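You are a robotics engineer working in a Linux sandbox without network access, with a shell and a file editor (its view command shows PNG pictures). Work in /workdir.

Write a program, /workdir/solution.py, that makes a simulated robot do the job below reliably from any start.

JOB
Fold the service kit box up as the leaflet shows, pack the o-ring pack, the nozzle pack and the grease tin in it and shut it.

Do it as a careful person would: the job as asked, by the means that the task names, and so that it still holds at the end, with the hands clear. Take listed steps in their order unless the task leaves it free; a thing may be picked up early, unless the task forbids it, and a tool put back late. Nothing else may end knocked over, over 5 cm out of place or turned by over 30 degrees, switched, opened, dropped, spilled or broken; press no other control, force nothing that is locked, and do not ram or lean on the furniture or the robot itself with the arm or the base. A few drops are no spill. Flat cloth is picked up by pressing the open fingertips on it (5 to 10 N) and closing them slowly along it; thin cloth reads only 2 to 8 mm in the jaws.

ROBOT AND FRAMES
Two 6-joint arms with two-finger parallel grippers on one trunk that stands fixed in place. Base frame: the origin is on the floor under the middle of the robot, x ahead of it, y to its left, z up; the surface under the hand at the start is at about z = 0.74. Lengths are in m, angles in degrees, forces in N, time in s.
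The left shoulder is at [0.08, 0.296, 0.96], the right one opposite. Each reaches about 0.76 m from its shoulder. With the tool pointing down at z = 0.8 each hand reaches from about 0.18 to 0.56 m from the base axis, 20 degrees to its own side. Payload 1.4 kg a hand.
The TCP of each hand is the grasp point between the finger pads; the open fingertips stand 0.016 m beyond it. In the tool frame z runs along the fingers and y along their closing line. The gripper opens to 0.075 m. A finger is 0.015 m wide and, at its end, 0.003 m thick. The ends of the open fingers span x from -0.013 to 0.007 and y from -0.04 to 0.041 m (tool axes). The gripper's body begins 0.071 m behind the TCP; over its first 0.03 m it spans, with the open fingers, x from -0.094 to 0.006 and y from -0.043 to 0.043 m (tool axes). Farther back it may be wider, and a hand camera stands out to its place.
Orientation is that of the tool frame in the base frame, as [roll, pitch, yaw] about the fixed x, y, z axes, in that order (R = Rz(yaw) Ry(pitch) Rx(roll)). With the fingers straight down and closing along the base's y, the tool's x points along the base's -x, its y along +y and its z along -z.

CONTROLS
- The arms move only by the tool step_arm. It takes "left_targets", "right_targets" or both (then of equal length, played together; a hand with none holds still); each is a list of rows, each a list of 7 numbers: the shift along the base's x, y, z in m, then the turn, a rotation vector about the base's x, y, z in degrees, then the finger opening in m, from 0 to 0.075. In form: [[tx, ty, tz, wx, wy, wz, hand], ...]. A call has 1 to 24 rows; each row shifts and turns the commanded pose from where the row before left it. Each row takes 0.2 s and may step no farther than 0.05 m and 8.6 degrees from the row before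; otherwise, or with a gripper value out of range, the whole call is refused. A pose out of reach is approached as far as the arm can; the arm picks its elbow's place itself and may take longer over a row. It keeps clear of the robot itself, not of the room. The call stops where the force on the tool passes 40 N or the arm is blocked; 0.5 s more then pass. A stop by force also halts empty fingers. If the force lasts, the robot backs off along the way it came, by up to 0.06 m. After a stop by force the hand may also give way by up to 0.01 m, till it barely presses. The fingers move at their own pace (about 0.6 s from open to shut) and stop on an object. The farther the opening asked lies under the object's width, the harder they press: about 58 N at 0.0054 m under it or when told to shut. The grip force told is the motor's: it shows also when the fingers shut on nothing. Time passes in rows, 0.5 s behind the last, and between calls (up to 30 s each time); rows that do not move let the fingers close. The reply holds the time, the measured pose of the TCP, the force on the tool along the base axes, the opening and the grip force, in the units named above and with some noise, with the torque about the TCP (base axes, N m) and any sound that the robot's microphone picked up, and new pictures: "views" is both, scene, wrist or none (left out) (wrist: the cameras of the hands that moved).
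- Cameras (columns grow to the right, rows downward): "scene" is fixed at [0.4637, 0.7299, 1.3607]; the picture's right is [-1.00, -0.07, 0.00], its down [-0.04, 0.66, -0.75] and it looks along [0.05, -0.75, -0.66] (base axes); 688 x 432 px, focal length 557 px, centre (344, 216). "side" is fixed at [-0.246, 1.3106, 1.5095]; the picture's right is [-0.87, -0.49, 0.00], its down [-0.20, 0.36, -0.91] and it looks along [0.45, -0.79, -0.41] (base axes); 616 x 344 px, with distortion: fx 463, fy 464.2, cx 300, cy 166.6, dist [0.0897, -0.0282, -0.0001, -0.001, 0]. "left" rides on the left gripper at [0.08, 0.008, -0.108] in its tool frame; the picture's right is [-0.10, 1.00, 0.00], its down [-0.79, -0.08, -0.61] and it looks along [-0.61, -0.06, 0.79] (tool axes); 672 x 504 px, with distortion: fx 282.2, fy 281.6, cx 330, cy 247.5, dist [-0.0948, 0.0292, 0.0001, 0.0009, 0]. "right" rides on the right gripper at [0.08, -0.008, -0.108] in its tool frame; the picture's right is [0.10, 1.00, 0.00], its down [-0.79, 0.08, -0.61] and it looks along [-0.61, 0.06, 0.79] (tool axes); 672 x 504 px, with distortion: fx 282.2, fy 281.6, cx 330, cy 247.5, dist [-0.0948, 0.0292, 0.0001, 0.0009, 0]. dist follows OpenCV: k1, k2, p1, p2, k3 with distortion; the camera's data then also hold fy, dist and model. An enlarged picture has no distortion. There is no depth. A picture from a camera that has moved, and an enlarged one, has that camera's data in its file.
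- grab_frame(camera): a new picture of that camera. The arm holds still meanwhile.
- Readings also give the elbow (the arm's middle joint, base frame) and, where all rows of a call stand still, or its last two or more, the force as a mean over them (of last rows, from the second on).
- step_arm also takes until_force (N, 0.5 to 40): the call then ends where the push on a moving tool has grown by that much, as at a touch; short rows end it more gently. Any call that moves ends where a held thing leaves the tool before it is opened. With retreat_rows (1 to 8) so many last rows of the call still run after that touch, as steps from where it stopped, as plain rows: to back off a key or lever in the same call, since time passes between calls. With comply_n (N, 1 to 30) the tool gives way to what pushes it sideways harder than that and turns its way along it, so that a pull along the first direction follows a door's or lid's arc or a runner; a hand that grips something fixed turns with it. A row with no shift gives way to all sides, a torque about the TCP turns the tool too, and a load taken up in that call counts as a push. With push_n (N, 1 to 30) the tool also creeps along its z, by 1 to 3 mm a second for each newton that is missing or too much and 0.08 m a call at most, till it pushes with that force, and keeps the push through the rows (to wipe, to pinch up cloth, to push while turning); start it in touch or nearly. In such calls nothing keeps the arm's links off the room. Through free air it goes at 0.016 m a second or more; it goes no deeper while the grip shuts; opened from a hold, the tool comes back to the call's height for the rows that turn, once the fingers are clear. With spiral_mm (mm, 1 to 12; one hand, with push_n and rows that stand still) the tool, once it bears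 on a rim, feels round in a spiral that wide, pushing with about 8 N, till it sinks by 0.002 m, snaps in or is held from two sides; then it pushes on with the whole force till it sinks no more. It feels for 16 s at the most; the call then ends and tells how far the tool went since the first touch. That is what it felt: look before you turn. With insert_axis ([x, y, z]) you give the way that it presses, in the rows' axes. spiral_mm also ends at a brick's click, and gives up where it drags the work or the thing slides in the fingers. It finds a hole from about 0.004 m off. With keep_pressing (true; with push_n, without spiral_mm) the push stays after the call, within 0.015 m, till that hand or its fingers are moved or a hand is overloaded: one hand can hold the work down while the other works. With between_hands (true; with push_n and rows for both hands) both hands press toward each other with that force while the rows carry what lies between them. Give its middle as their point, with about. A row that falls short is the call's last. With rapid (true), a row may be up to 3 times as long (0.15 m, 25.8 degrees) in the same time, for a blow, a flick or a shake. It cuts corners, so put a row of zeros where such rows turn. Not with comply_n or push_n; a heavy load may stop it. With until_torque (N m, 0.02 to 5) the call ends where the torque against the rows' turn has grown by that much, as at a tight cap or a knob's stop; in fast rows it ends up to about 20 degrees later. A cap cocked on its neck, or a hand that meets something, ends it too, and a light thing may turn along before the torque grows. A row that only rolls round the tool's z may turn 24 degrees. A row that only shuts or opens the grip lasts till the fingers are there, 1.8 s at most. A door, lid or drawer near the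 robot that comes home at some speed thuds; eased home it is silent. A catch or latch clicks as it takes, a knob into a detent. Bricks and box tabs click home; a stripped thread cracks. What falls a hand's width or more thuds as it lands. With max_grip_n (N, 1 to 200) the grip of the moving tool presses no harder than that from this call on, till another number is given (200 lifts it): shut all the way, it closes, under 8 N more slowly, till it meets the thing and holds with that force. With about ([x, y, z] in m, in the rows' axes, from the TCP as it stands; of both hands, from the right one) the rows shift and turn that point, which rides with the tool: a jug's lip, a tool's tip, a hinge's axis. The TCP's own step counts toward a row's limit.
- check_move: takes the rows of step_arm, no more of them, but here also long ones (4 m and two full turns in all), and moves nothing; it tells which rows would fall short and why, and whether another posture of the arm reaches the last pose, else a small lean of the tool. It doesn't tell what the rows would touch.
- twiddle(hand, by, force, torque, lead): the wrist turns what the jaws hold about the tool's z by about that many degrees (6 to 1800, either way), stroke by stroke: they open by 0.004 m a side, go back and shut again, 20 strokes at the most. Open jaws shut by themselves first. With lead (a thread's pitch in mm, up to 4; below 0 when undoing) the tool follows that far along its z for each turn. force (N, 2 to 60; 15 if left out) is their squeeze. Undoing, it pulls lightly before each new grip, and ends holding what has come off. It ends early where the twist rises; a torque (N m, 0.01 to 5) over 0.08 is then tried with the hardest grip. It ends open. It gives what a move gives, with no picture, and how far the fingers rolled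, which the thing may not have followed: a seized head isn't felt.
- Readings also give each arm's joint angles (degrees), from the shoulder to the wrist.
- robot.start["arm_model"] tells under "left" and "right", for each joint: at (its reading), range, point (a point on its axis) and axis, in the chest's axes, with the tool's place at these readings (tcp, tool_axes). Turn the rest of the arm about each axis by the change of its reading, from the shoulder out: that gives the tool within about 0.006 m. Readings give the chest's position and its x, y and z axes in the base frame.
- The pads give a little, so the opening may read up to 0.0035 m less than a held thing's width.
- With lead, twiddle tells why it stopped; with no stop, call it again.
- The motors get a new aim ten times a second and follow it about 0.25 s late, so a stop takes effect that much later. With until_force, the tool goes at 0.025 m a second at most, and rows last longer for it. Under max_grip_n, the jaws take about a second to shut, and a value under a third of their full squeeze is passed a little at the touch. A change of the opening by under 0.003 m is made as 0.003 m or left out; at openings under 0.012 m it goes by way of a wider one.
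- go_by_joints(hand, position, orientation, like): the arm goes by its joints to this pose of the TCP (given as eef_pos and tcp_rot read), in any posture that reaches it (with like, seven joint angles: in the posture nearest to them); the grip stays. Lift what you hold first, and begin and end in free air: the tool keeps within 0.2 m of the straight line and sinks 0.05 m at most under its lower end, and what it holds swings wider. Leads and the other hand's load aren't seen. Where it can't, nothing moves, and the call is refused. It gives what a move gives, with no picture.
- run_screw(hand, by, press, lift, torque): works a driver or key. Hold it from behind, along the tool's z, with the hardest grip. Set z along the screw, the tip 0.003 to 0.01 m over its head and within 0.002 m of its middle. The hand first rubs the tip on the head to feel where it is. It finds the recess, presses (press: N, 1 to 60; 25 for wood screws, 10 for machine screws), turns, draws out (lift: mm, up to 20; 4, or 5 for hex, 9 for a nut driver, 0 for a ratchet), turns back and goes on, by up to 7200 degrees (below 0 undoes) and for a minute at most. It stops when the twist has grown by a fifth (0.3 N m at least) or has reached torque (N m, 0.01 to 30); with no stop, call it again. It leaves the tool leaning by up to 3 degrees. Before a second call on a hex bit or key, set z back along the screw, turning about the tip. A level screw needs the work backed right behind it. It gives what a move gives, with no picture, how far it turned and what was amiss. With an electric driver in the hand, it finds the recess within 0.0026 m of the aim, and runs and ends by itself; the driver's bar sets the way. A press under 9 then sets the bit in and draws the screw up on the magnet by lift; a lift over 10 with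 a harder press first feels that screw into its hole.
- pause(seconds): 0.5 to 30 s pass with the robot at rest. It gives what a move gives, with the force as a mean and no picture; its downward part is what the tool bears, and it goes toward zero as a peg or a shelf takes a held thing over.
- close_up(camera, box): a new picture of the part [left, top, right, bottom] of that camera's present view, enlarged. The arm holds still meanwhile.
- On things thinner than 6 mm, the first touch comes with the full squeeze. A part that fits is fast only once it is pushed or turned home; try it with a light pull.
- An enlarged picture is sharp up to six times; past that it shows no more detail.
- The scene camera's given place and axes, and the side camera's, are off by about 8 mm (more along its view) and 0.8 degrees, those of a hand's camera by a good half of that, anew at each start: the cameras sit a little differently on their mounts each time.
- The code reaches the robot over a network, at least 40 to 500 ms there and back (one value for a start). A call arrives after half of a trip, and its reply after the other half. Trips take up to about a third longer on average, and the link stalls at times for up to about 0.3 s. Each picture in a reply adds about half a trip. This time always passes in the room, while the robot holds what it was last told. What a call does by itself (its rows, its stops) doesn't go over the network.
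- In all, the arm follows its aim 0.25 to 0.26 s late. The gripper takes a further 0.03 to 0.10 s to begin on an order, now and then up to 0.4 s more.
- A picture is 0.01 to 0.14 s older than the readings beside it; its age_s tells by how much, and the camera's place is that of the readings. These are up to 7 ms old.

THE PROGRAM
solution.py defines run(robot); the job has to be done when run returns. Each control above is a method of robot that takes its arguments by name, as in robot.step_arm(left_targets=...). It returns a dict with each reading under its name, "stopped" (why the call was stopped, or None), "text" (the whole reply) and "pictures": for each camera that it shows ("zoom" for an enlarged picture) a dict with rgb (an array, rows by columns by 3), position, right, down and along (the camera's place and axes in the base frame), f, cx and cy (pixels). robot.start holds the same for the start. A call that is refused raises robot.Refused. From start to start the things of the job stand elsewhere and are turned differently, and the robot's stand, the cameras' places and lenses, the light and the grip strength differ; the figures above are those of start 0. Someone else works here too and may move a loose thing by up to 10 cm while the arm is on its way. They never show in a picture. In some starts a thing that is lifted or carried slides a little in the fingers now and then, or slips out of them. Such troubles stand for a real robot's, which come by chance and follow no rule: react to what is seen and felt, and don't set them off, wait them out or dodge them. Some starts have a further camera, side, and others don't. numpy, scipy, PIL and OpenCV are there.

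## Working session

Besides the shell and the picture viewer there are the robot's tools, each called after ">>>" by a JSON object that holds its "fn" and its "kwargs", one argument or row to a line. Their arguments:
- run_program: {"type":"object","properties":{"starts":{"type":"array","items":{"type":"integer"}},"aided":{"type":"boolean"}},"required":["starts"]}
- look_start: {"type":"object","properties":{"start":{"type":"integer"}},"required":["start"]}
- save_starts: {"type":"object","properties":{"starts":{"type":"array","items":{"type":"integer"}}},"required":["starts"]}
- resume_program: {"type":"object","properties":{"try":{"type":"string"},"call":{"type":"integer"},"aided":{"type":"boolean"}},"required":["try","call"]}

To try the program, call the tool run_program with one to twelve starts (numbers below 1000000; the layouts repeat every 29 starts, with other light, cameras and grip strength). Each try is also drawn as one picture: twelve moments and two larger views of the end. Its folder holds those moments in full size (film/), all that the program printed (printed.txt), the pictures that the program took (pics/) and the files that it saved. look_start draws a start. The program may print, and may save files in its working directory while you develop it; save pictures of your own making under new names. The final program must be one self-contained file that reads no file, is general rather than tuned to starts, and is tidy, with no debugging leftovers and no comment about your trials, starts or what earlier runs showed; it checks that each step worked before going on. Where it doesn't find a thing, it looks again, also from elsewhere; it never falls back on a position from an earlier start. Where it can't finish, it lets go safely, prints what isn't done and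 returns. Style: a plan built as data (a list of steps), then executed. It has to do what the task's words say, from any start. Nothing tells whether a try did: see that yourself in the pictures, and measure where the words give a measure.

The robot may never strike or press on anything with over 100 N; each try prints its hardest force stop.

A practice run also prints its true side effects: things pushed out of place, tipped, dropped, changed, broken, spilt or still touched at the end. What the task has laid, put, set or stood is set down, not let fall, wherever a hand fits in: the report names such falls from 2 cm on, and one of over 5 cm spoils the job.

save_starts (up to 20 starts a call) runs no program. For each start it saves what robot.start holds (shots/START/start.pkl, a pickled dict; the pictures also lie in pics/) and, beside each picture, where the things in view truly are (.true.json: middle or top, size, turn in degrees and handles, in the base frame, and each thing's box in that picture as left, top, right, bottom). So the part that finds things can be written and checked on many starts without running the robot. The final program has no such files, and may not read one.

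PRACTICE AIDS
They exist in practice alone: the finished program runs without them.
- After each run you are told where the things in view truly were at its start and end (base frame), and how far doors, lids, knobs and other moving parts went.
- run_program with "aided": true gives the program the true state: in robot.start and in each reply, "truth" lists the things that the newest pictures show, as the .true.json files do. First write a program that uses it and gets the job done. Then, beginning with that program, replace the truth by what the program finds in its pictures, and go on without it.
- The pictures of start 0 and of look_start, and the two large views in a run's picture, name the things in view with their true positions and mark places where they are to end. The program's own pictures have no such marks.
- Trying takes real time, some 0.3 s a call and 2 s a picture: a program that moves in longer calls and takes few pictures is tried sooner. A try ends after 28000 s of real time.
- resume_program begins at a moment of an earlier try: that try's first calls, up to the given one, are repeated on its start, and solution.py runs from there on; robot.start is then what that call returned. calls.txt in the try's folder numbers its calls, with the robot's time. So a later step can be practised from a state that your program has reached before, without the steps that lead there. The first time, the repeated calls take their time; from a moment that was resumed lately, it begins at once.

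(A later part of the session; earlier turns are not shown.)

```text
truly, at the start (base frame, m): service kit box middle [0.376, 0.037, 0.741], turned -87.0 degrees; o-ring pack middle [0.291, 0.257, 0.749], turned -145.0 degrees; service kit box inside top [0.378, 0.037, 0.743], turned -87.0 degrees; nozzle pack middle [0.448, -0.231, 0.749], turned 163.0 degrees; grease tin middle [0.349, -0.176, 0.749], turned 129.0 degrees; service kit box left side middle [0.37, 0.146, 0.741], turned to 0.0 degrees (shut 90.0, open 0.0); service kit box left front ear middle [0.275, 0.14, 0.741], turned to -0.0 degrees (shut 90.0, open 0.0); service kit box left back ear middle [0.461, 0.151, 0.741], turned to 0.0 degrees (shut 90.0, open 0.0); service kit box right side middle [0.383, -0.072, 0.741], turned to 0.0 degrees (shut 90.0, open 0.0); service kit box right front ear middle [0.289, -0.078, 0.741], turned to -0.0 degrees (shut 90.0, open 0.0); service kit box right back ear middle [0.474, -0.066, 0.741], turned to 0.0 degrees (shut 90.0, open 0.0); service kit box front wall middle [0.284, 0.031, 0.741], turned to -0.0 degrees (shut 90.0, open 0.0); service kit box back wall middle [0.468, 0.042, 0.741], turned to -0.0 degrees (shut 90.0, open 0.0); service kit box wall top middle [0.259, 0.03, 0.741], turned to -0.0 degrees (shut 90.0, open 0.0); service kit box inner wall middle [0.233, 0.028, 0.741], turned to 0.0 degrees (shut 90.0, open 0.0); service kit box left lid wing middle [0.551, 0.146, 0.741], turned to 0.0 degrees (shut 90.0, open 0.0)
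truly, at the end (base frame, m): service kit box middle [0.362, 0.029, 0.741], turned -180.0 degrees; o-ring pack middle [0.394, 0.053, 0.752], turned -180.0 degrees; service kit box inside top [0.362, 0.027, 0.743], turned -180.0 degrees; nozzle pack middle [0.383, -0.003, 0.752], turned -180.0 degrees; grease tin middle [0.314, 0.026, 0.752], turned 129.0 degrees; adjusting knob middle [0.455, -0.52, 0.853], turned -90.0 degrees; service kit box wall top middle [0.362, 0.095, 0.787], turned to 86.6 degrees (shut 90.0, open 0.0); service kit box right front ear middle [0.304, 0.094, 0.764], turned to 89.6 degrees (shut 90.0, open 0.0); service kit box front wall middle [0.362, 0.098, 0.764], turned to 89.4 degrees (shut 90.0, open 0.0); service kit box inner wall middle [0.362, 0.091, 0.765], turned to 92.5 degrees (shut 90.0, open 0.0); service kit box lid flap middle [0.362, 0.088, 0.762], turned to 87.5 degrees (shut 90.0, open 0.0); service kit box left front ear middle [0.42, 0.095, 0.764], turned to 89.6 degrees (shut 90.0, open 0.0); service kit box right back ear middle [0.302, -0.037, 0.764], turned to 89.7 degrees (shut 90.0, open 0.0); service kit box right side middle [0.276, 0.028, 0.764], turned to 89.4 degrees (shut 90.0, open 0.0); service kit box right lid wing middle [0.28, 0.025, 0.766], turned to 87.7 degrees (shut 90.0, open 0.0); service kit box back wall middle [0.363, -0.04, 0.764], turned to 90.2 degrees (shut 90.0, open 0.0)
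truly, parts that move: service kit box left side turns from 90 (shut) to 0 (open) degrees: 0 at the start, -0.1 to 139.7 on the way, 89 at the end; service kit box left front ear turns from 90 (shut) to 0 (open) degrees: -0 at the start, -7.2 to 156.4 on the way, 89.6 at the end; service kit box left back ear turns from 90 (shut) to 0 (open) degrees: 0 at the start, -7.5 to 152.3 on the way, 89.7 at the end; service kit box right side turns from 90 (shut) to 0 (open) degrees: 0 at the start, -0.1 to 139.7 on the way, 89.4 at the end; service kit box right front ear turns from 90 (shut) to 0 (open) degrees: -0 at the start, -7.2 to 155.7 on the way, 89.6 at the end; service kit box right back ear turns from 90 (shut) to 0 (open) degrees: 0 at the start, -7.5 to 152.7 on the way, 89.7 at the end; service kit box front wall turns from 90 (shut) to 0 (open) degrees: -0 at the start, -0.1 to 90.7 on the way, 89.4 at the end; service kit box back wall turns from 90 (shut) to 0 (open) degrees: -0 at the start, -0.9 to 90.6 on the way, 90.2 at the end
The box is folded, packed and shut.

start 1021: the program ran to its end; ended at 1453 s after 734 calls; force stops 0; side effects: none; picture: runs/114_start1021/film.png
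truly, at the start (base frame, m): service kit box middle [0.465, -0.056, 0.741], turned -77.0 degrees; o-ring pack middle [0.579, 0.168, 0.749], turned -129.0 degrees; service kit box inside top [0.467, -0.055, 0.743], turned -77.0 degrees; nozzle pack middle [0.683, -0.324, 0.749], turned 108.0 degrees; grease tin middle [0.598, -0.257, 0.749], turned 93.0 degrees; service kit box left front ear middle [0.349, 0.029, 0.741], turned to -0.0 degrees (shut 90.0, open 0.0); service kit box inner wall middle [0.326, -0.089, 0.741], turned to -0.0 degrees (shut 90.0, open 0.0); service kit box wall top middle [0.351, -0.083, 0.741], turned to -0.0 degrees (shut 90.0, open 0.0); service kit box left side middle [0.44, 0.05, 0.741], turned to 0.0 degrees (shut 90.0, open 0.0); service kit box front wall middle [0.376, -0.077, 0.741], turned to -0.0 degrees (shut 90.0, open 0.0); service kit box left back ear middle [0.529, 0.071, 0.741], turned to 0.0 degrees (shut 90.0, open 0.0); service kit box right front ear middle [0.399, -0.184, 0.741], turned to -0.0 degrees (shut 90.0, open 0.0); service kit box back wall middle [0.555, -0.035, 0.741], turned to -0.0 degrees (shut 90.0, open 0.0); service kit box right side middle [0.491, -0.162, 0.741], turned to 0.0 degrees (shut 90.0, open 0.0); service kit box left lid wing middle [0.619, 0.082, 0.741], turned to 0.0 degrees (shut 90.0, open 0.0); service kit box right back ear middle [0.579, -0.141, 0.741], turned to 0.0 degrees (shut 90.0, open 0.0)
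truly, at the end (base frame, m): service kit box middle [0.364, 0.023, 0.741], turned 179.0 degrees; o-ring pack middle [0.395, 0.045, 0.752], turned -1.0 degrees; service kit box inside top [0.364, 0.021, 0.743], turned 179.0 degrees; nozzle pack middle [0.39, -0.007, 0.752], turned 180.0 degrees; grease tin middle [0.319, 0.025, 0.752], turned 94.0 degrees; service kit box wall top middle [0.365, 0.089, 0.787], turned to 89.7 degrees (shut 90.0, open 0.0); service kit box right front ear middle [0.307, 0.09, 0.764], turned to 89.6 degrees (shut 90.0, open 0.0); service kit box front wall middle [0.365, 0.092, 0.764], turned to 89.3 degrees (shut 90.0, open 0.0); service kit box inner wall middle [0.365, 0.085, 0.764], turned to 89.4 degrees (shut 90.0, open 0.0); service kit box lid flap middle [0.365, 0.082, 0.762], turned to 87.5 degrees (shut 90.0, open 0.0); service kit box left front ear middle [0.424, 0.088, 0.764], turned to 89.6 degrees (shut 90.0, open 0.0); service kit box right back ear middle [0.302, -0.042, 0.764], turned to 89.7 degrees (shut 90.0, open 0.0); service kit box right side middle [0.277, 0.025, 0.764], turned to 89.5 degrees (shut 90.0, open 0.0); service kit box right lid wing middle [0.282, 0.022, 0.766], turned to 88.2 degrees (shut 90.0, open 0.0); service kit box lid middle [0.364, 0.018, 0.783], turned to 92.7 degrees (shut 90.0, open 0.0); service kit box back wall middle [0.363, -0.046, 0.764], turned to 90.3 degrees (shut 90.0, open 0.0)
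truly, parts that move: service kit box left front ear turns from 90 (shut) to 0 (open) degrees: -0 at the start, -7.8 to 151.7 on the way, 89.6 at the end; service kit box inner wall turns from 90 (shut) to 0 (open) degrees: -0 at the start, -0 to 108.6 on the way, 89.4 at the end; service kit box wall top turns from 90 (shut) to 0 (open) degrees: -0 at the start, -0.4 to 110.5 on the way, 89.7 at the end; service kit box left side turns from 90 (shut) to 0 (open) degrees: 0 at the start, -0.1 to 140 on the way, 89.2 at the end; service kit box front wall turns from 90 (shut) to 0 (open) degrees: -0 at the start, -1.8 to 90.6 on the way, 89.3 at the end; service kit box left back ear turns from 90 (shut) to 0 (open) degrees: 0 at the start, -8.2 to 151.6 on the way, 89.7 at the end; service kit box right front ear turns from 90 (shut) to 0 (open) degrees: -0 at the start, -7.2 to 152.7 on the way, 89.6 at the end; service kit box back wall turns from 90 (shut) to 0 (open) degrees: -0 at the start, -0.9 to 90.6 on the way, 90.3 at the end
The box is folded, packed and shut.

start 1022: the program ran to its end; ended at 1597 s after 777 calls; force stops 0; side effects: none; picture: runs/114_start1022/film.png
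truly, at the start (base frame, m): service kit box middle [0.386, 0.095, 0.741], turned -74.0 degrees; o-ring pack middle [0.287, 0.27, 0.749], turned -124.0 degrees; service kit box inside top [0.388, 0.095, 0.743], turned -74.0 degrees; nozzle pack middle [0.427, -0.148, 0.749], turned -170.0 degrees; grease tin middle [0.398, -0.226, 0.749], turned 71.0 degrees; service kit box right front ear middle [0.325, -0.036, 0.741], turned to -0.0 degrees (shut 90.0, open 0.0); service kit box right side middle [0.416, -0.01, 0.741], turned to 0.0 degrees (shut 90.0, open 0.0); service kit box wall top middle [0.273, 0.063, 0.741], turned to -0.0 degrees (shut 90.0, open 0.0); service kit box front wall middle [0.298, 0.07, 0.741], turned to -0.0 degrees (shut 90.0, open 0.0); service kit box inner wall middle [0.249, 0.056, 0.741], turned to 0.0 degrees (shut 90.0, open 0.0); service kit box left front ear middle [0.266, 0.174, 0.741], turned to -0.0 degrees (shut 90.0, open 0.0); service kit box left side middle [0.357, 0.2, 0.741], turned to 0.0 degrees (shut 90.0, open 0.0); service kit box right back ear middle [0.504, 0.015, 0.741], turned to 0.0 degrees (shut 90.0, open 0.0); service kit box left back ear middle [0.444, 0.224, 0.741], turned to 0.0 degrees (shut 90.0, open 0.0); service kit box back wall middle [0.475, 0.12, 0.741], turned to -0.0 degrees (shut 90.0, open 0.0); service kit box right lid wing middle [0.587, 0.049, 0.741], turned to 0.0 degrees (shut 90.0, open 0.0)
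truly, at the end (base frame, m): service kit box middle [0.358, 0.028, 0.741], turned -179.0 degrees; o-ring pack middle [0.385, 0.054, 0.752], turned -180.0 degrees; service kit box inside top [0.358, 0.026, 0.743], turned -179.0 degrees; nozzle pack middle [0.384, 0.0, 0.752], turned -179.0 degrees; grease tin middle [0.307, 0.025, 0.752], turned 73.0 degrees; service kit box wall top middle [0.357, 0.094, 0.787], turned to 89.9 degrees (shut 90.0, open 0.0); service kit box right front ear middle [0.299, 0.093, 0.764], turned to 89.6 degrees (shut 90.0, open 0.0); adjusting knob middle [0.455, -0.52, 0.853], turned -90.0 degrees; service kit box front wall middle [0.357, 0.097, 0.764], turned to 89.3 degrees (shut 90.0, open 0.0); service kit box inner wall middle [0.357, 0.09, 0.764], turned to 89.2 degrees (shut 90.0, open 0.0); service kit box lid flap middle [0.357, 0.087, 0.762], turned to 87.5 degrees (shut 90.0, open 0.0); service kit box left front ear middle [0.415, 0.094, 0.764], turned to 89.6 degrees (shut 90.0, open 0.0); service kit box right back ear middle [0.297, -0.039, 0.764], turned to 89.7 degrees (shut 90.0, open 0.0); service kit box right side middle [0.271, 0.027, 0.764], turned to 89.5 degrees (shut 90.0, open 0.0); service kit box right lid wing middle [0.275, 0.024, 0.766], turned to 88.0 degrees (shut 90.0, open 0.0); service kit box lid middle [0.358, 0.023, 0.783], turned to 92.7 degrees (shut 90.0, open 0.0)
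truly, parts that move: service kit box right front ear turns from 90 (shut) to 0 (open) degrees: -0 at the start, -7.4 to 154.7 on the way, 89.6 at the end; service kit box right side turns from 90 (shut) to 0 (open) degrees: 0 at the start, -0.1 to 139.8 on the way, 89.5 at the end; service kit box wall top turns from 90 (shut) to 0 (open) degrees: -0 at the start, -0.3 to 111 on the way, 89.9 at the end; service kit box front wall turns from 90 (shut) to 0 (open) degrees: -0 at the start, -0.1 to 90.6 on the way, 89.3 at the end; service kit box inner wall turns from 90 (shut) to 0 (open) degrees: 0 at the start, 0 to 109.1 on the way, 89.2 at the end; service kit box left front ear turns from 90 (shut) to 0 (open) degrees: -0 at the start, -6.7 to 148.7 on the way, 89.6 at the end; service kit box left side turns from 90 (shut) to 0 (open) degrees: 0 at the start, 0 to 139.4 on the way, 89.1 at the end; service kit box right back ear turns from 90 (shut) to 0 (open) degrees: 0 at the start, -7.7 to 151 on the way, 89.7 at the end
The box is folded, packed and shut.

start 1023: the program ran to its end; ended at 1501 s after 783 calls; force stops 0; side effects: none; picture: runs/114_start1023/film.png
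truly, at the start (base frame, m): service kit box middle [0.42, -0.095, 0.741], turned -107.0 degrees; o-ring pack middle [0.358, 0.14, 0.749], turned -169.0 degrees; service kit box inside top [0.421, -0.095, 0.743], turned -107.0 degrees; nozzle pack middle [0.446, -0.308, 0.749], turned 27.0 degrees; grease tin middle [0.324, -0.269, 0.749], turned -39.0 degrees; service kit box inner wall middle [0.283, -0.052, 0.741], turned to 0.0 degrees (shut 90.0, open 0.0); service kit box left front ear middle [0.363, 0.037, 0.741], turned to -0.0 degrees (shut 90.0, open 0.0); service kit box wall top middle [0.307, -0.06, 0.741], turned to -0.0 degrees (shut 90.0, open 0.0); service kit box right side middle [0.387, -0.199, 0.741], turned to 0.0 degrees (shut 90.0, open 0.0); service kit box front wall middle [0.332, -0.067, 0.741], turned to -0.0 degrees (shut 90.0, open 0.0); service kit box right front ear middle [0.297, -0.171, 0.741], turned to -0.0 degrees (shut 90.0, open 0.0); service kit box right back ear middle [0.474, -0.226, 0.741], turned to 0.0 degrees (shut 90.0, open 0.0); service kit box left side middle [0.452, 0.009, 0.741], turned to 0.0 degrees (shut 90.0, open 0.0); service kit box right lid wing middle [0.563, -0.244, 0.741], turned to 0.0 degrees (shut 90.0, open 0.0); service kit box back wall middle [0.507, -0.123, 0.741], turned to -0.0 degrees (shut 90.0, open 0.0); service kit box left back ear middle [0.539, -0.018, 0.741], turned to 0.0 degrees (shut 90.0, open 0.0)
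truly, at the end (base frame, m): service kit box middle [0.368, 0.027, 0.741], turned 180.0 degrees; o-ring pack middle [0.392, 0.054, 0.752], turned 179.0 degrees; service kit box inside top [0.368, 0.026, 0.743], turned 180.0 degrees; nozzle pack middle [0.394, -0.002, 0.752], turned 0.0 degrees; grease tin middle [0.32, 0.027, 0.752], turned -38.0 degrees; service kit box wall top middle [0.369, 0.093, 0.787], turned to 85.5 degrees (shut 90.0, open 0.0); service kit box right front ear middle [0.31, 0.093, 0.764], turned to 89.6 degrees (shut 90.0, open 0.0); folded work t-shirt middle [0.429, 0.503, 0.769], turned -89.0 degrees; service kit box front wall middle [0.369, 0.097, 0.764], turned to 89.4 degrees (shut 90.0, open 0.0); service kit box inner wall middle [0.369, 0.09, 0.765], turned to 93.6 degrees (shut 90.0, open 0.0); service kit box lid flap middle [0.369, 0.086, 0.762], turned to 87.3 degrees (shut 90.0, open 0.0); folded work t-shirt middle [0.436, 0.506, 0.749], turned -91.0 degrees; service kit box left front ear middle [0.427, 0.093, 0.764], turned to 89.6 degrees (shut 90.0, open 0.0); service kit box right side middle [0.282, 0.028, 0.764], turned to 89.5 degrees (shut 90.0, open 0.0); service kit box right back ear middle [0.307, -0.038, 0.764], turned to 89.6 degrees (shut 90.0, open 0.0); service kit box right lid wing middle [0.286, 0.025, 0.766], turned to 87.7 degrees (shut 90.0, open 0.0)
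truly, parts that move: service kit box inner wall turns from 90 (shut) to 0 (open) degrees: 0 at the start, 0 to 111.1 on the way, 93.6 at the end; service kit box left front ear turns from 90 (shut) to 0 (open) degrees: -0 at the start, -7.5 to 152.6 on the way, 89.6 at the end; service kit box wall top turns from 90 (shut) to 0 (open) degrees: -0 at the start, -0 to 107.9 on the way, 85.5 at the end; service kit box right side turns from 90 (shut) to 0 (open) degrees: 0 at the start, -0.1 to 139.2 on the way, 89.5 at the end; service kit box front wall turns from 90 (shut) to 0 (open) degrees: -0 at the start, -0 to 90.8 on the way, 89.4 at the end; service kit box right front ear turns from 90 (shut) to 0 (open) degrees: -0 at the start, -6.7 to 152.1 on the way, 89.6 at the end; service kit box right back ear turns from 90 (shut) to 0 (open) degrees: 0 at the start, -6.8 to 152.2 on the way, 89.6 at the end; service kit box left side turns from 90 (shut) to 0 (open) degrees: 0 at the start, -0.1 to 139.9 on the way, 89 at the end
The box is folded, packed and shut.
```

View /workdir/runs/114_start1018/film.png

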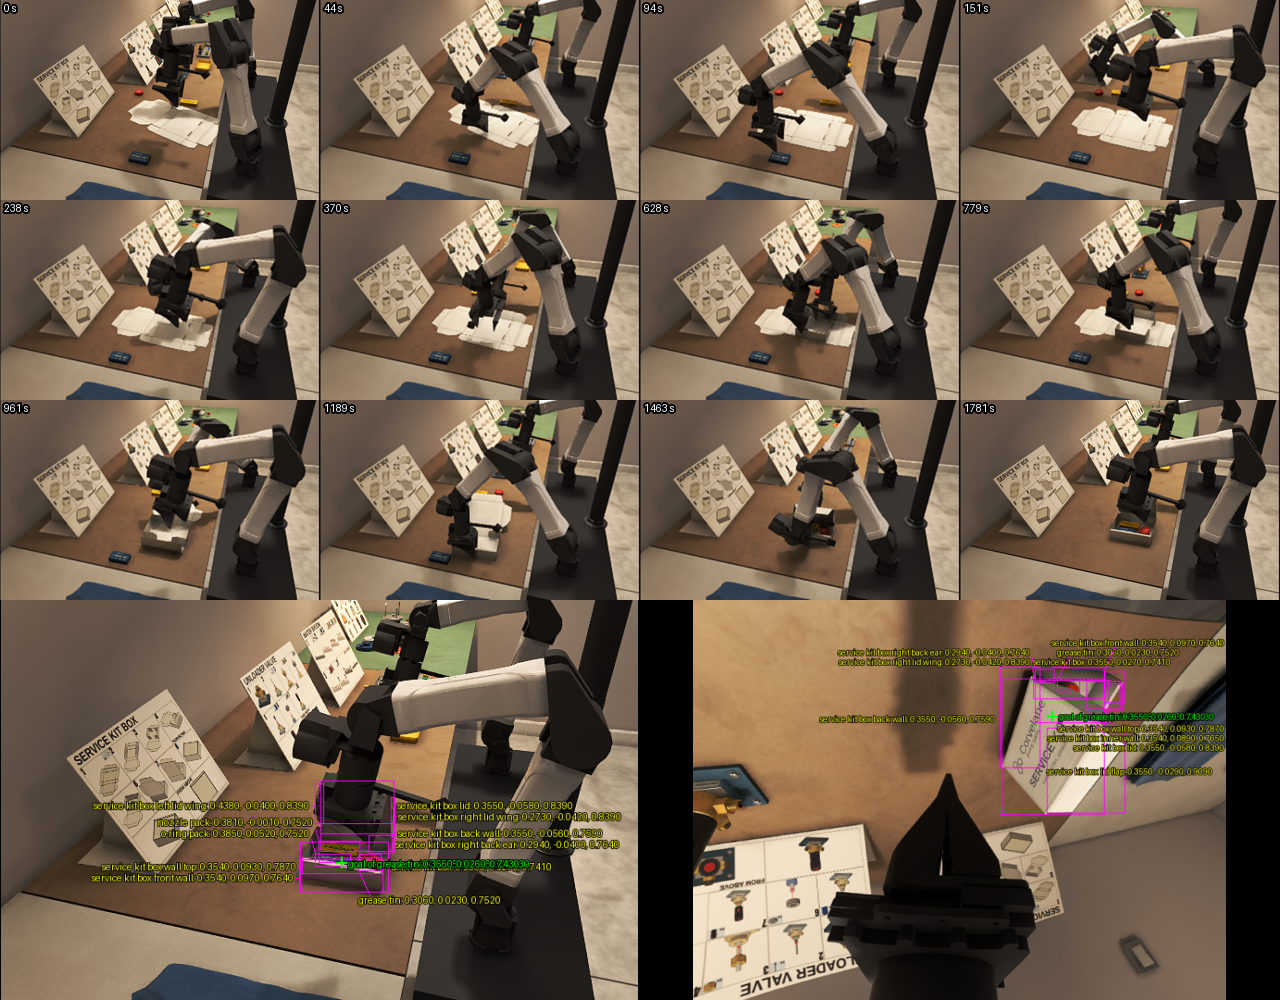

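```bash
cd /workdir && wc -l src/*.py && grep -n "^def \|^class \|    def " src/task.py && cat exp/dev.py | head -120
```

```text
    59 src/body.py
    77 src/card.py
   220 src/find.py
   136 src/kin.py
   281 src/motion.py
   447 src/task.py
   278 src/track.py
    57 src/vision.py
   527 src/work.py
  2082 total
26:def room(points, areas):
32:def clear_of_board(way):
37:class Job(Folder):
40:    def __init__(self, robot):
52:    def step_aside(self, shift):
58:    def find_blank(self):
67:    def survey(self, poses, frame, slack):
69:        def seen_from(hand):
98:    def look(self, creases={}):
125:    def search_table(self, things):
141:    def hand_for(self, thing):
144:    def headroom(self, hand):
148:    def reaching(self, hand, point, roll=0, push=(0, 0, 0)):
155:    def slide(self, tracks, force, lean=0):
157:        def ways(part, push=0, pull=0):
168:    def turning_poses(self):
176:    def turn_blank(self, poses):
178:        def merit(tracks):
185:    def straighten(self):
196:    def others(self, thing):
199:    def sweep(self):
207:    def grasps(self, thing, point):
213:    def grasp_for(self, hand, thing):
217:        def merit(way):
225:    def draw_near(self, hand, thing):
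231:        def merit(end):
241:    def pick(self, thing):
265:    def check_hold(self, hand):
270:    def put(self, hand, target, height):
283:    def release(self, hand):
286:    def set_aside(self, areas):
300:    def in_the_way(self, areas):
305:    def withdraw(self):
322:    def berth(self, thing):
325:    def pack(self, thing):
332:    def locked(self):
336:    def front_is_lifted(self):
339:    def is_shut(self, within):
344:    def lies_at(self, T, within=.012, turn=4):
356:def plan(job):
357:    def bend(name, act, crease, low, high, creases, *needs):
360:    def place(name, act, x, y, within=.016, turn=4, yaw=-90):
364:    def clear(name, areas):
410:def first_to_do(step):
414:def attempt(job, name, act):
424:def carry_out(job, goal):
437:def run(robot):

import pickle, os, time, traceback
np.set_printoptions(precision=1,suppress=True,linewidth=200)
def truth_angles(truth):
    out={}
    for t in truth:
        if 'now' in t and t['name'].startswith('service kit box '):
            n=t['name'][16:].replace('lid wing','wing')
            out[n if n in HINGES else 'tuck' if ('flap' in n or 'tuck' in n) else n]=t['now']
    return out
def truth_box(truth):
    T={t['name']:t for t in truth}; A=[];B=[]
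    ref={'':(0,0),' left front ear':(-94.3,109),' right front ear':(-94.3,-109),' left side':(0,109.2),' right side':(0,-109.2),' inner wall':(-143.1,0),' front wall':(-91.9,0),' wall top':(-117.7,0),' back wall':(91.9,0),' left back ear':(91.1,109),' right back ear':(91.1,-109),' lid':(178.3,0),' left lid wing':(181.1,98.8),' right lid wing':(181.1,-98.8)}
    for k,p in ref.items():
        if 'service kit box'+k in T: A.append(complex(*p)/1000); B.append(complex(*T['service kit box'+k]['centre'][:2]))
    A,B=np.array(A),np.array(B); r=((B-B.mean())*np.conj(A-A.mean())).sum(); r/=abs(r); c=B.mean()-r*A.mean()
    return pose(rz(np.degrees(np.angle(r))),[c.real,c.imag,.74])
def overlay(view,box,name=None):
    im=np.ascontiguousarray(view.rgb[...,::-1]); k,P,u,n=visible_edges(view,box); ok=agreement([view],box)
    im[view.hidden>0]=im[view.hidden>0]//2+np.uint8([60,0,0])
    for p,o in zip(u,ok): cv2.circle(im,(int(p[0]*16),int(p[1]*16)),16,(0,200,0) if o else (0,0,255),-1,cv2.LINE_AA,4)
    if name: cv2.imwrite(name,im)
    return im
def abbr(k): return ''.join(w[0] for w in k.split()).upper()
def short(a): return ' '.join(abbr(k)+f'={v:.0f}' for k,v in a.items() if abs(v)>2.5)
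COST={}
import builtins
def print(*a,echo=False):
    with open('log.txt','a') as f: builtins.print(*a,file=f)
    if echo or str(a[0]).startswith(('FAILED','end call')): builtins.print(*a)
class Count:
    def __init__(s,robot,n=0): s.robot=robot; s.n=n; s.start=robot.start; s.Refused=robot.Refused; s.truth={}; s.fresh={}; s.t=0; s.note(robot.start)
    def note(s,r):
        s.t=r.get('time_s',s.t)
        if r.get('truth') and r.get('pictures'):
            s.truth|={t['name']:t for t in r['truth']}; s.fresh|={t['name']:t for t in r['truth']}
    def __getattr__(s,k):
        f=getattr(s.robot,k)
        def g(**kw):
            s.n+=1; t=time.time(); r=f(**kw); s.note(r); c=COST.setdefault(k,[0,0]); c[0]+=1; c[1]+=time.time()-t
            extra=[l[:200] for l in r['text'].split('\n') if not l.startswith(('time','left_','right_','chest','left joints','right joints')) and 'times; it has' not in l and l.strip() and l!='taken' and not l.startswith('stops so far')]
            if extra: print('  call',s.n,extra)
            return r
        return g
def register_module():
    import sys,types
    m=types.ModuleType(__name__); m.__dict__.update(globals()); sys.modules[__name__]=m
def lean_view(v):
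    v=copy.copy(v); v.rgb=cv2.imencode('.png',v.rgb)[1]; v.hidden=cv2.imencode('.png',v.hidden)[1]; v.white=None; v.tints=None; return v
def full_view(v,table=None):
    v=copy.copy(v); v.rgb=cv2.imdecode(v.rgb,1); v.hidden=cv2.imdecode(v.hidden,0); v.white=whiteness(v.rgb); return v
def save(name,job):
    register_module(); r=job.rig.robot; job.rig.robot=None; rep=job.rig.reply; job.rig.reply=None
    for t in job.tips.values():
        for v,_,_ in t: v.tints=v.white=v.rgb=v.hidden=None
    pickle.dump((r.n,job),open(f'ck_{name}.pkl','wb')); job.rig.robot=r; job.rig.reply=rep
class U(pickle.Unpickler):
    def find_class(s,m,n): return globals()[n] if n in globals() and not m.startswith(('numpy','scipy','builtins')) else super().find_class(m,n)
def load(path,robot):
    n,job=U(open('/workdir/runs/'+path,'rb')).load(); job.rig.robot=Count(robot,n); job.rig.reply=robot.start
    if not hasattr(job,'latched'):
        job.latched=('wall top','inner wall') if job.locked() else (); job.trust=1.
        for t in job.things: t.packed=t.T is not None and job.locked() and np.linalg.norm(t.T[:3,3]-job.box.T[:3,3])<.07
    return job
def resumed(robot):
    if FROM: return FROM,int(FROM.split('_')[-1][:-4])
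    """(checkpoint path, step) whose call time matches the start"""
    import glob
    found=[]
    for d in sorted(glob.glob('/workdir/runs/0[6-9]*')+glob.glob('/workdir/runs/1*'))[::-1]:
        if not os.path.exists(d+'/calls.txt'): continue
        for l in open(d+'/calls.txt'):
            w=l.split()
            if len(w)>2 and w[0].isdigit() and abs(float(w[1])-robot.start['time_s'])<6:
                for p in glob.glob(d+'/ck_*.pkl'):
                    n,job=U(open(p,'rb')).load()
                    if n==int(w[0]) and max(np.abs(a.chain.fk(a.q)[:3,3]-robot.start[h+'_eef_pos']).max() for h,a in job.arms.items())<.0015: found.append((p[14:],int(p.split('_')[-1][:-4])))
        if found: return min(found,key=lambda f:f[1])
def load_of(arm):
    qa=arm.chain.ik(arm.aim,arm.q); J=arm.chain.jacobian(arm.q)[1]
    tau=(qa-arm.q-arm.lead(arm.q,arm.side))*arm.STIFFNESS; w=1/(arm.FRICTION*arm.STIFFNESS)
    return np.linalg.lstsq(J[:3].T*w[:,None],tau*w,rcond=None)[0]
def true_place(job):
    T=job.rig.robot.truth; b=T.get('service kit box')
    if not b: return None
    ax=[T[k]['axis'] for k in T if k.endswith(('front wall','back wall')) and k in job.rig.robot.fresh]
    yaw=np.degrees(np.arctan2(-ax[0][0],ax[0][1])) if ax and not b.get('tilt') else b['yaw']+90
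    return np.array(b['centre']),(yaw-yaw_of(job.box.T)+90)%180-90,b.get('tilt')
def report(job,tag):
    r=job.rig.robot; b=job.box
    out=f'{tag} t{r.t:.0f} trust{share(getattr(b,"hits",np.zeros(0))):.2f} box{b.T[:2,3]*1000} {yaw_of(b.T):.1f} {short(b.angles)}'
    p=true_place(job)
    if p:
        ta=truth_angles(r.fresh.values())
        out+=f' || off{(p[0]-b.T[:3,3])[:2]*1000} {p[1]:.1f}'+(f' tilt{p[2]}' if p[2] else '')+' true: '+' '.join(f'{abbr(k)}={v:.0f}' for k,v in ta.items() if abs(v-b.angles[k])>2.5)
        for t in job.things:
            if t.T is not None and t.name in r.fresh:
                c=r.fresh[t.name]; e=(np.array(c['centre'])-t.T[:3,3])[:2]*1000-(p[0]-b.T[:3,3])[:2]*1000; y=0 if t.round else (c['yaw']-yaw_of(t.T)+90)%180-90
                if np.abs(e).max()>3.5 or abs(y)>4 or c.get('tilt'): out+=f' !{t.name[:3]}{e} {y:.0f} tilt{c.get("tilt")}'
    print(out)
def say(job,tag,h=None,finger=0,cam='scene'):
    r=job.rig.robot; r.fresh={}; r.grab_frame(camera=cam); out='    '+tag
    if h:
        a=job.arms[h]; out+=f' {job.tip(h,finger)} F{job.frame[:3,:3].T@load_of(a)} o{a.opening*1000:.1f}'
    p=true_place(job); print(out,short(truth_angles(r.fresh.values())),f'box{(p[0]-job.box.T[:3,3])*1000} {p[1]:.0f} t{p[2]}' if p else '')
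_follow=follow_card; _look=Job.look; _survey=Job.survey; _find=Thing.find
LOOKS=[]
def follow_card(views,box,before,creases):
    global VIEWS
    LOOKS.append(([lean_view(v) for v in views],copy.deepcopy(box),dict(before),dict(creases))); VIEWS=views; return _follow(views,box,before,creases)
def look(job,creases={}):
    r=job.rig.robot; r.fresh={}; LOOKS.clear(); t=time.process_time()
    try: _look(job,creases); views=VIEWS
    finally:
        register_module(); pickle.dump((LOOKS[:],list(r.fresh.values()),job.things,job.eyes.table),open(f'look_{r.n:04d}.pkl','wb'))
    cv2.imwrite(f'look_{r.n:04d}.jpg',np.hstack([cv2.resize(overlay(v,job.box),(600,int(600*v.size[1]/v.size[0])))[:376] for v in views]))
    report(job,f'  look{r.n}{"x"+str(len(LOOKS)) if len(LOOKS)>1 else ""} cpu{time.process_time()-t:.1f}'); return views
def survey(job,*a):
    try: _survey(job,*a)
    finally: print('  survey',[len(v) for v in job.looks.values()],[len(v) for v in job.tips.values()],getattr(job,'misfits',np.zeros(0))*1000)
```

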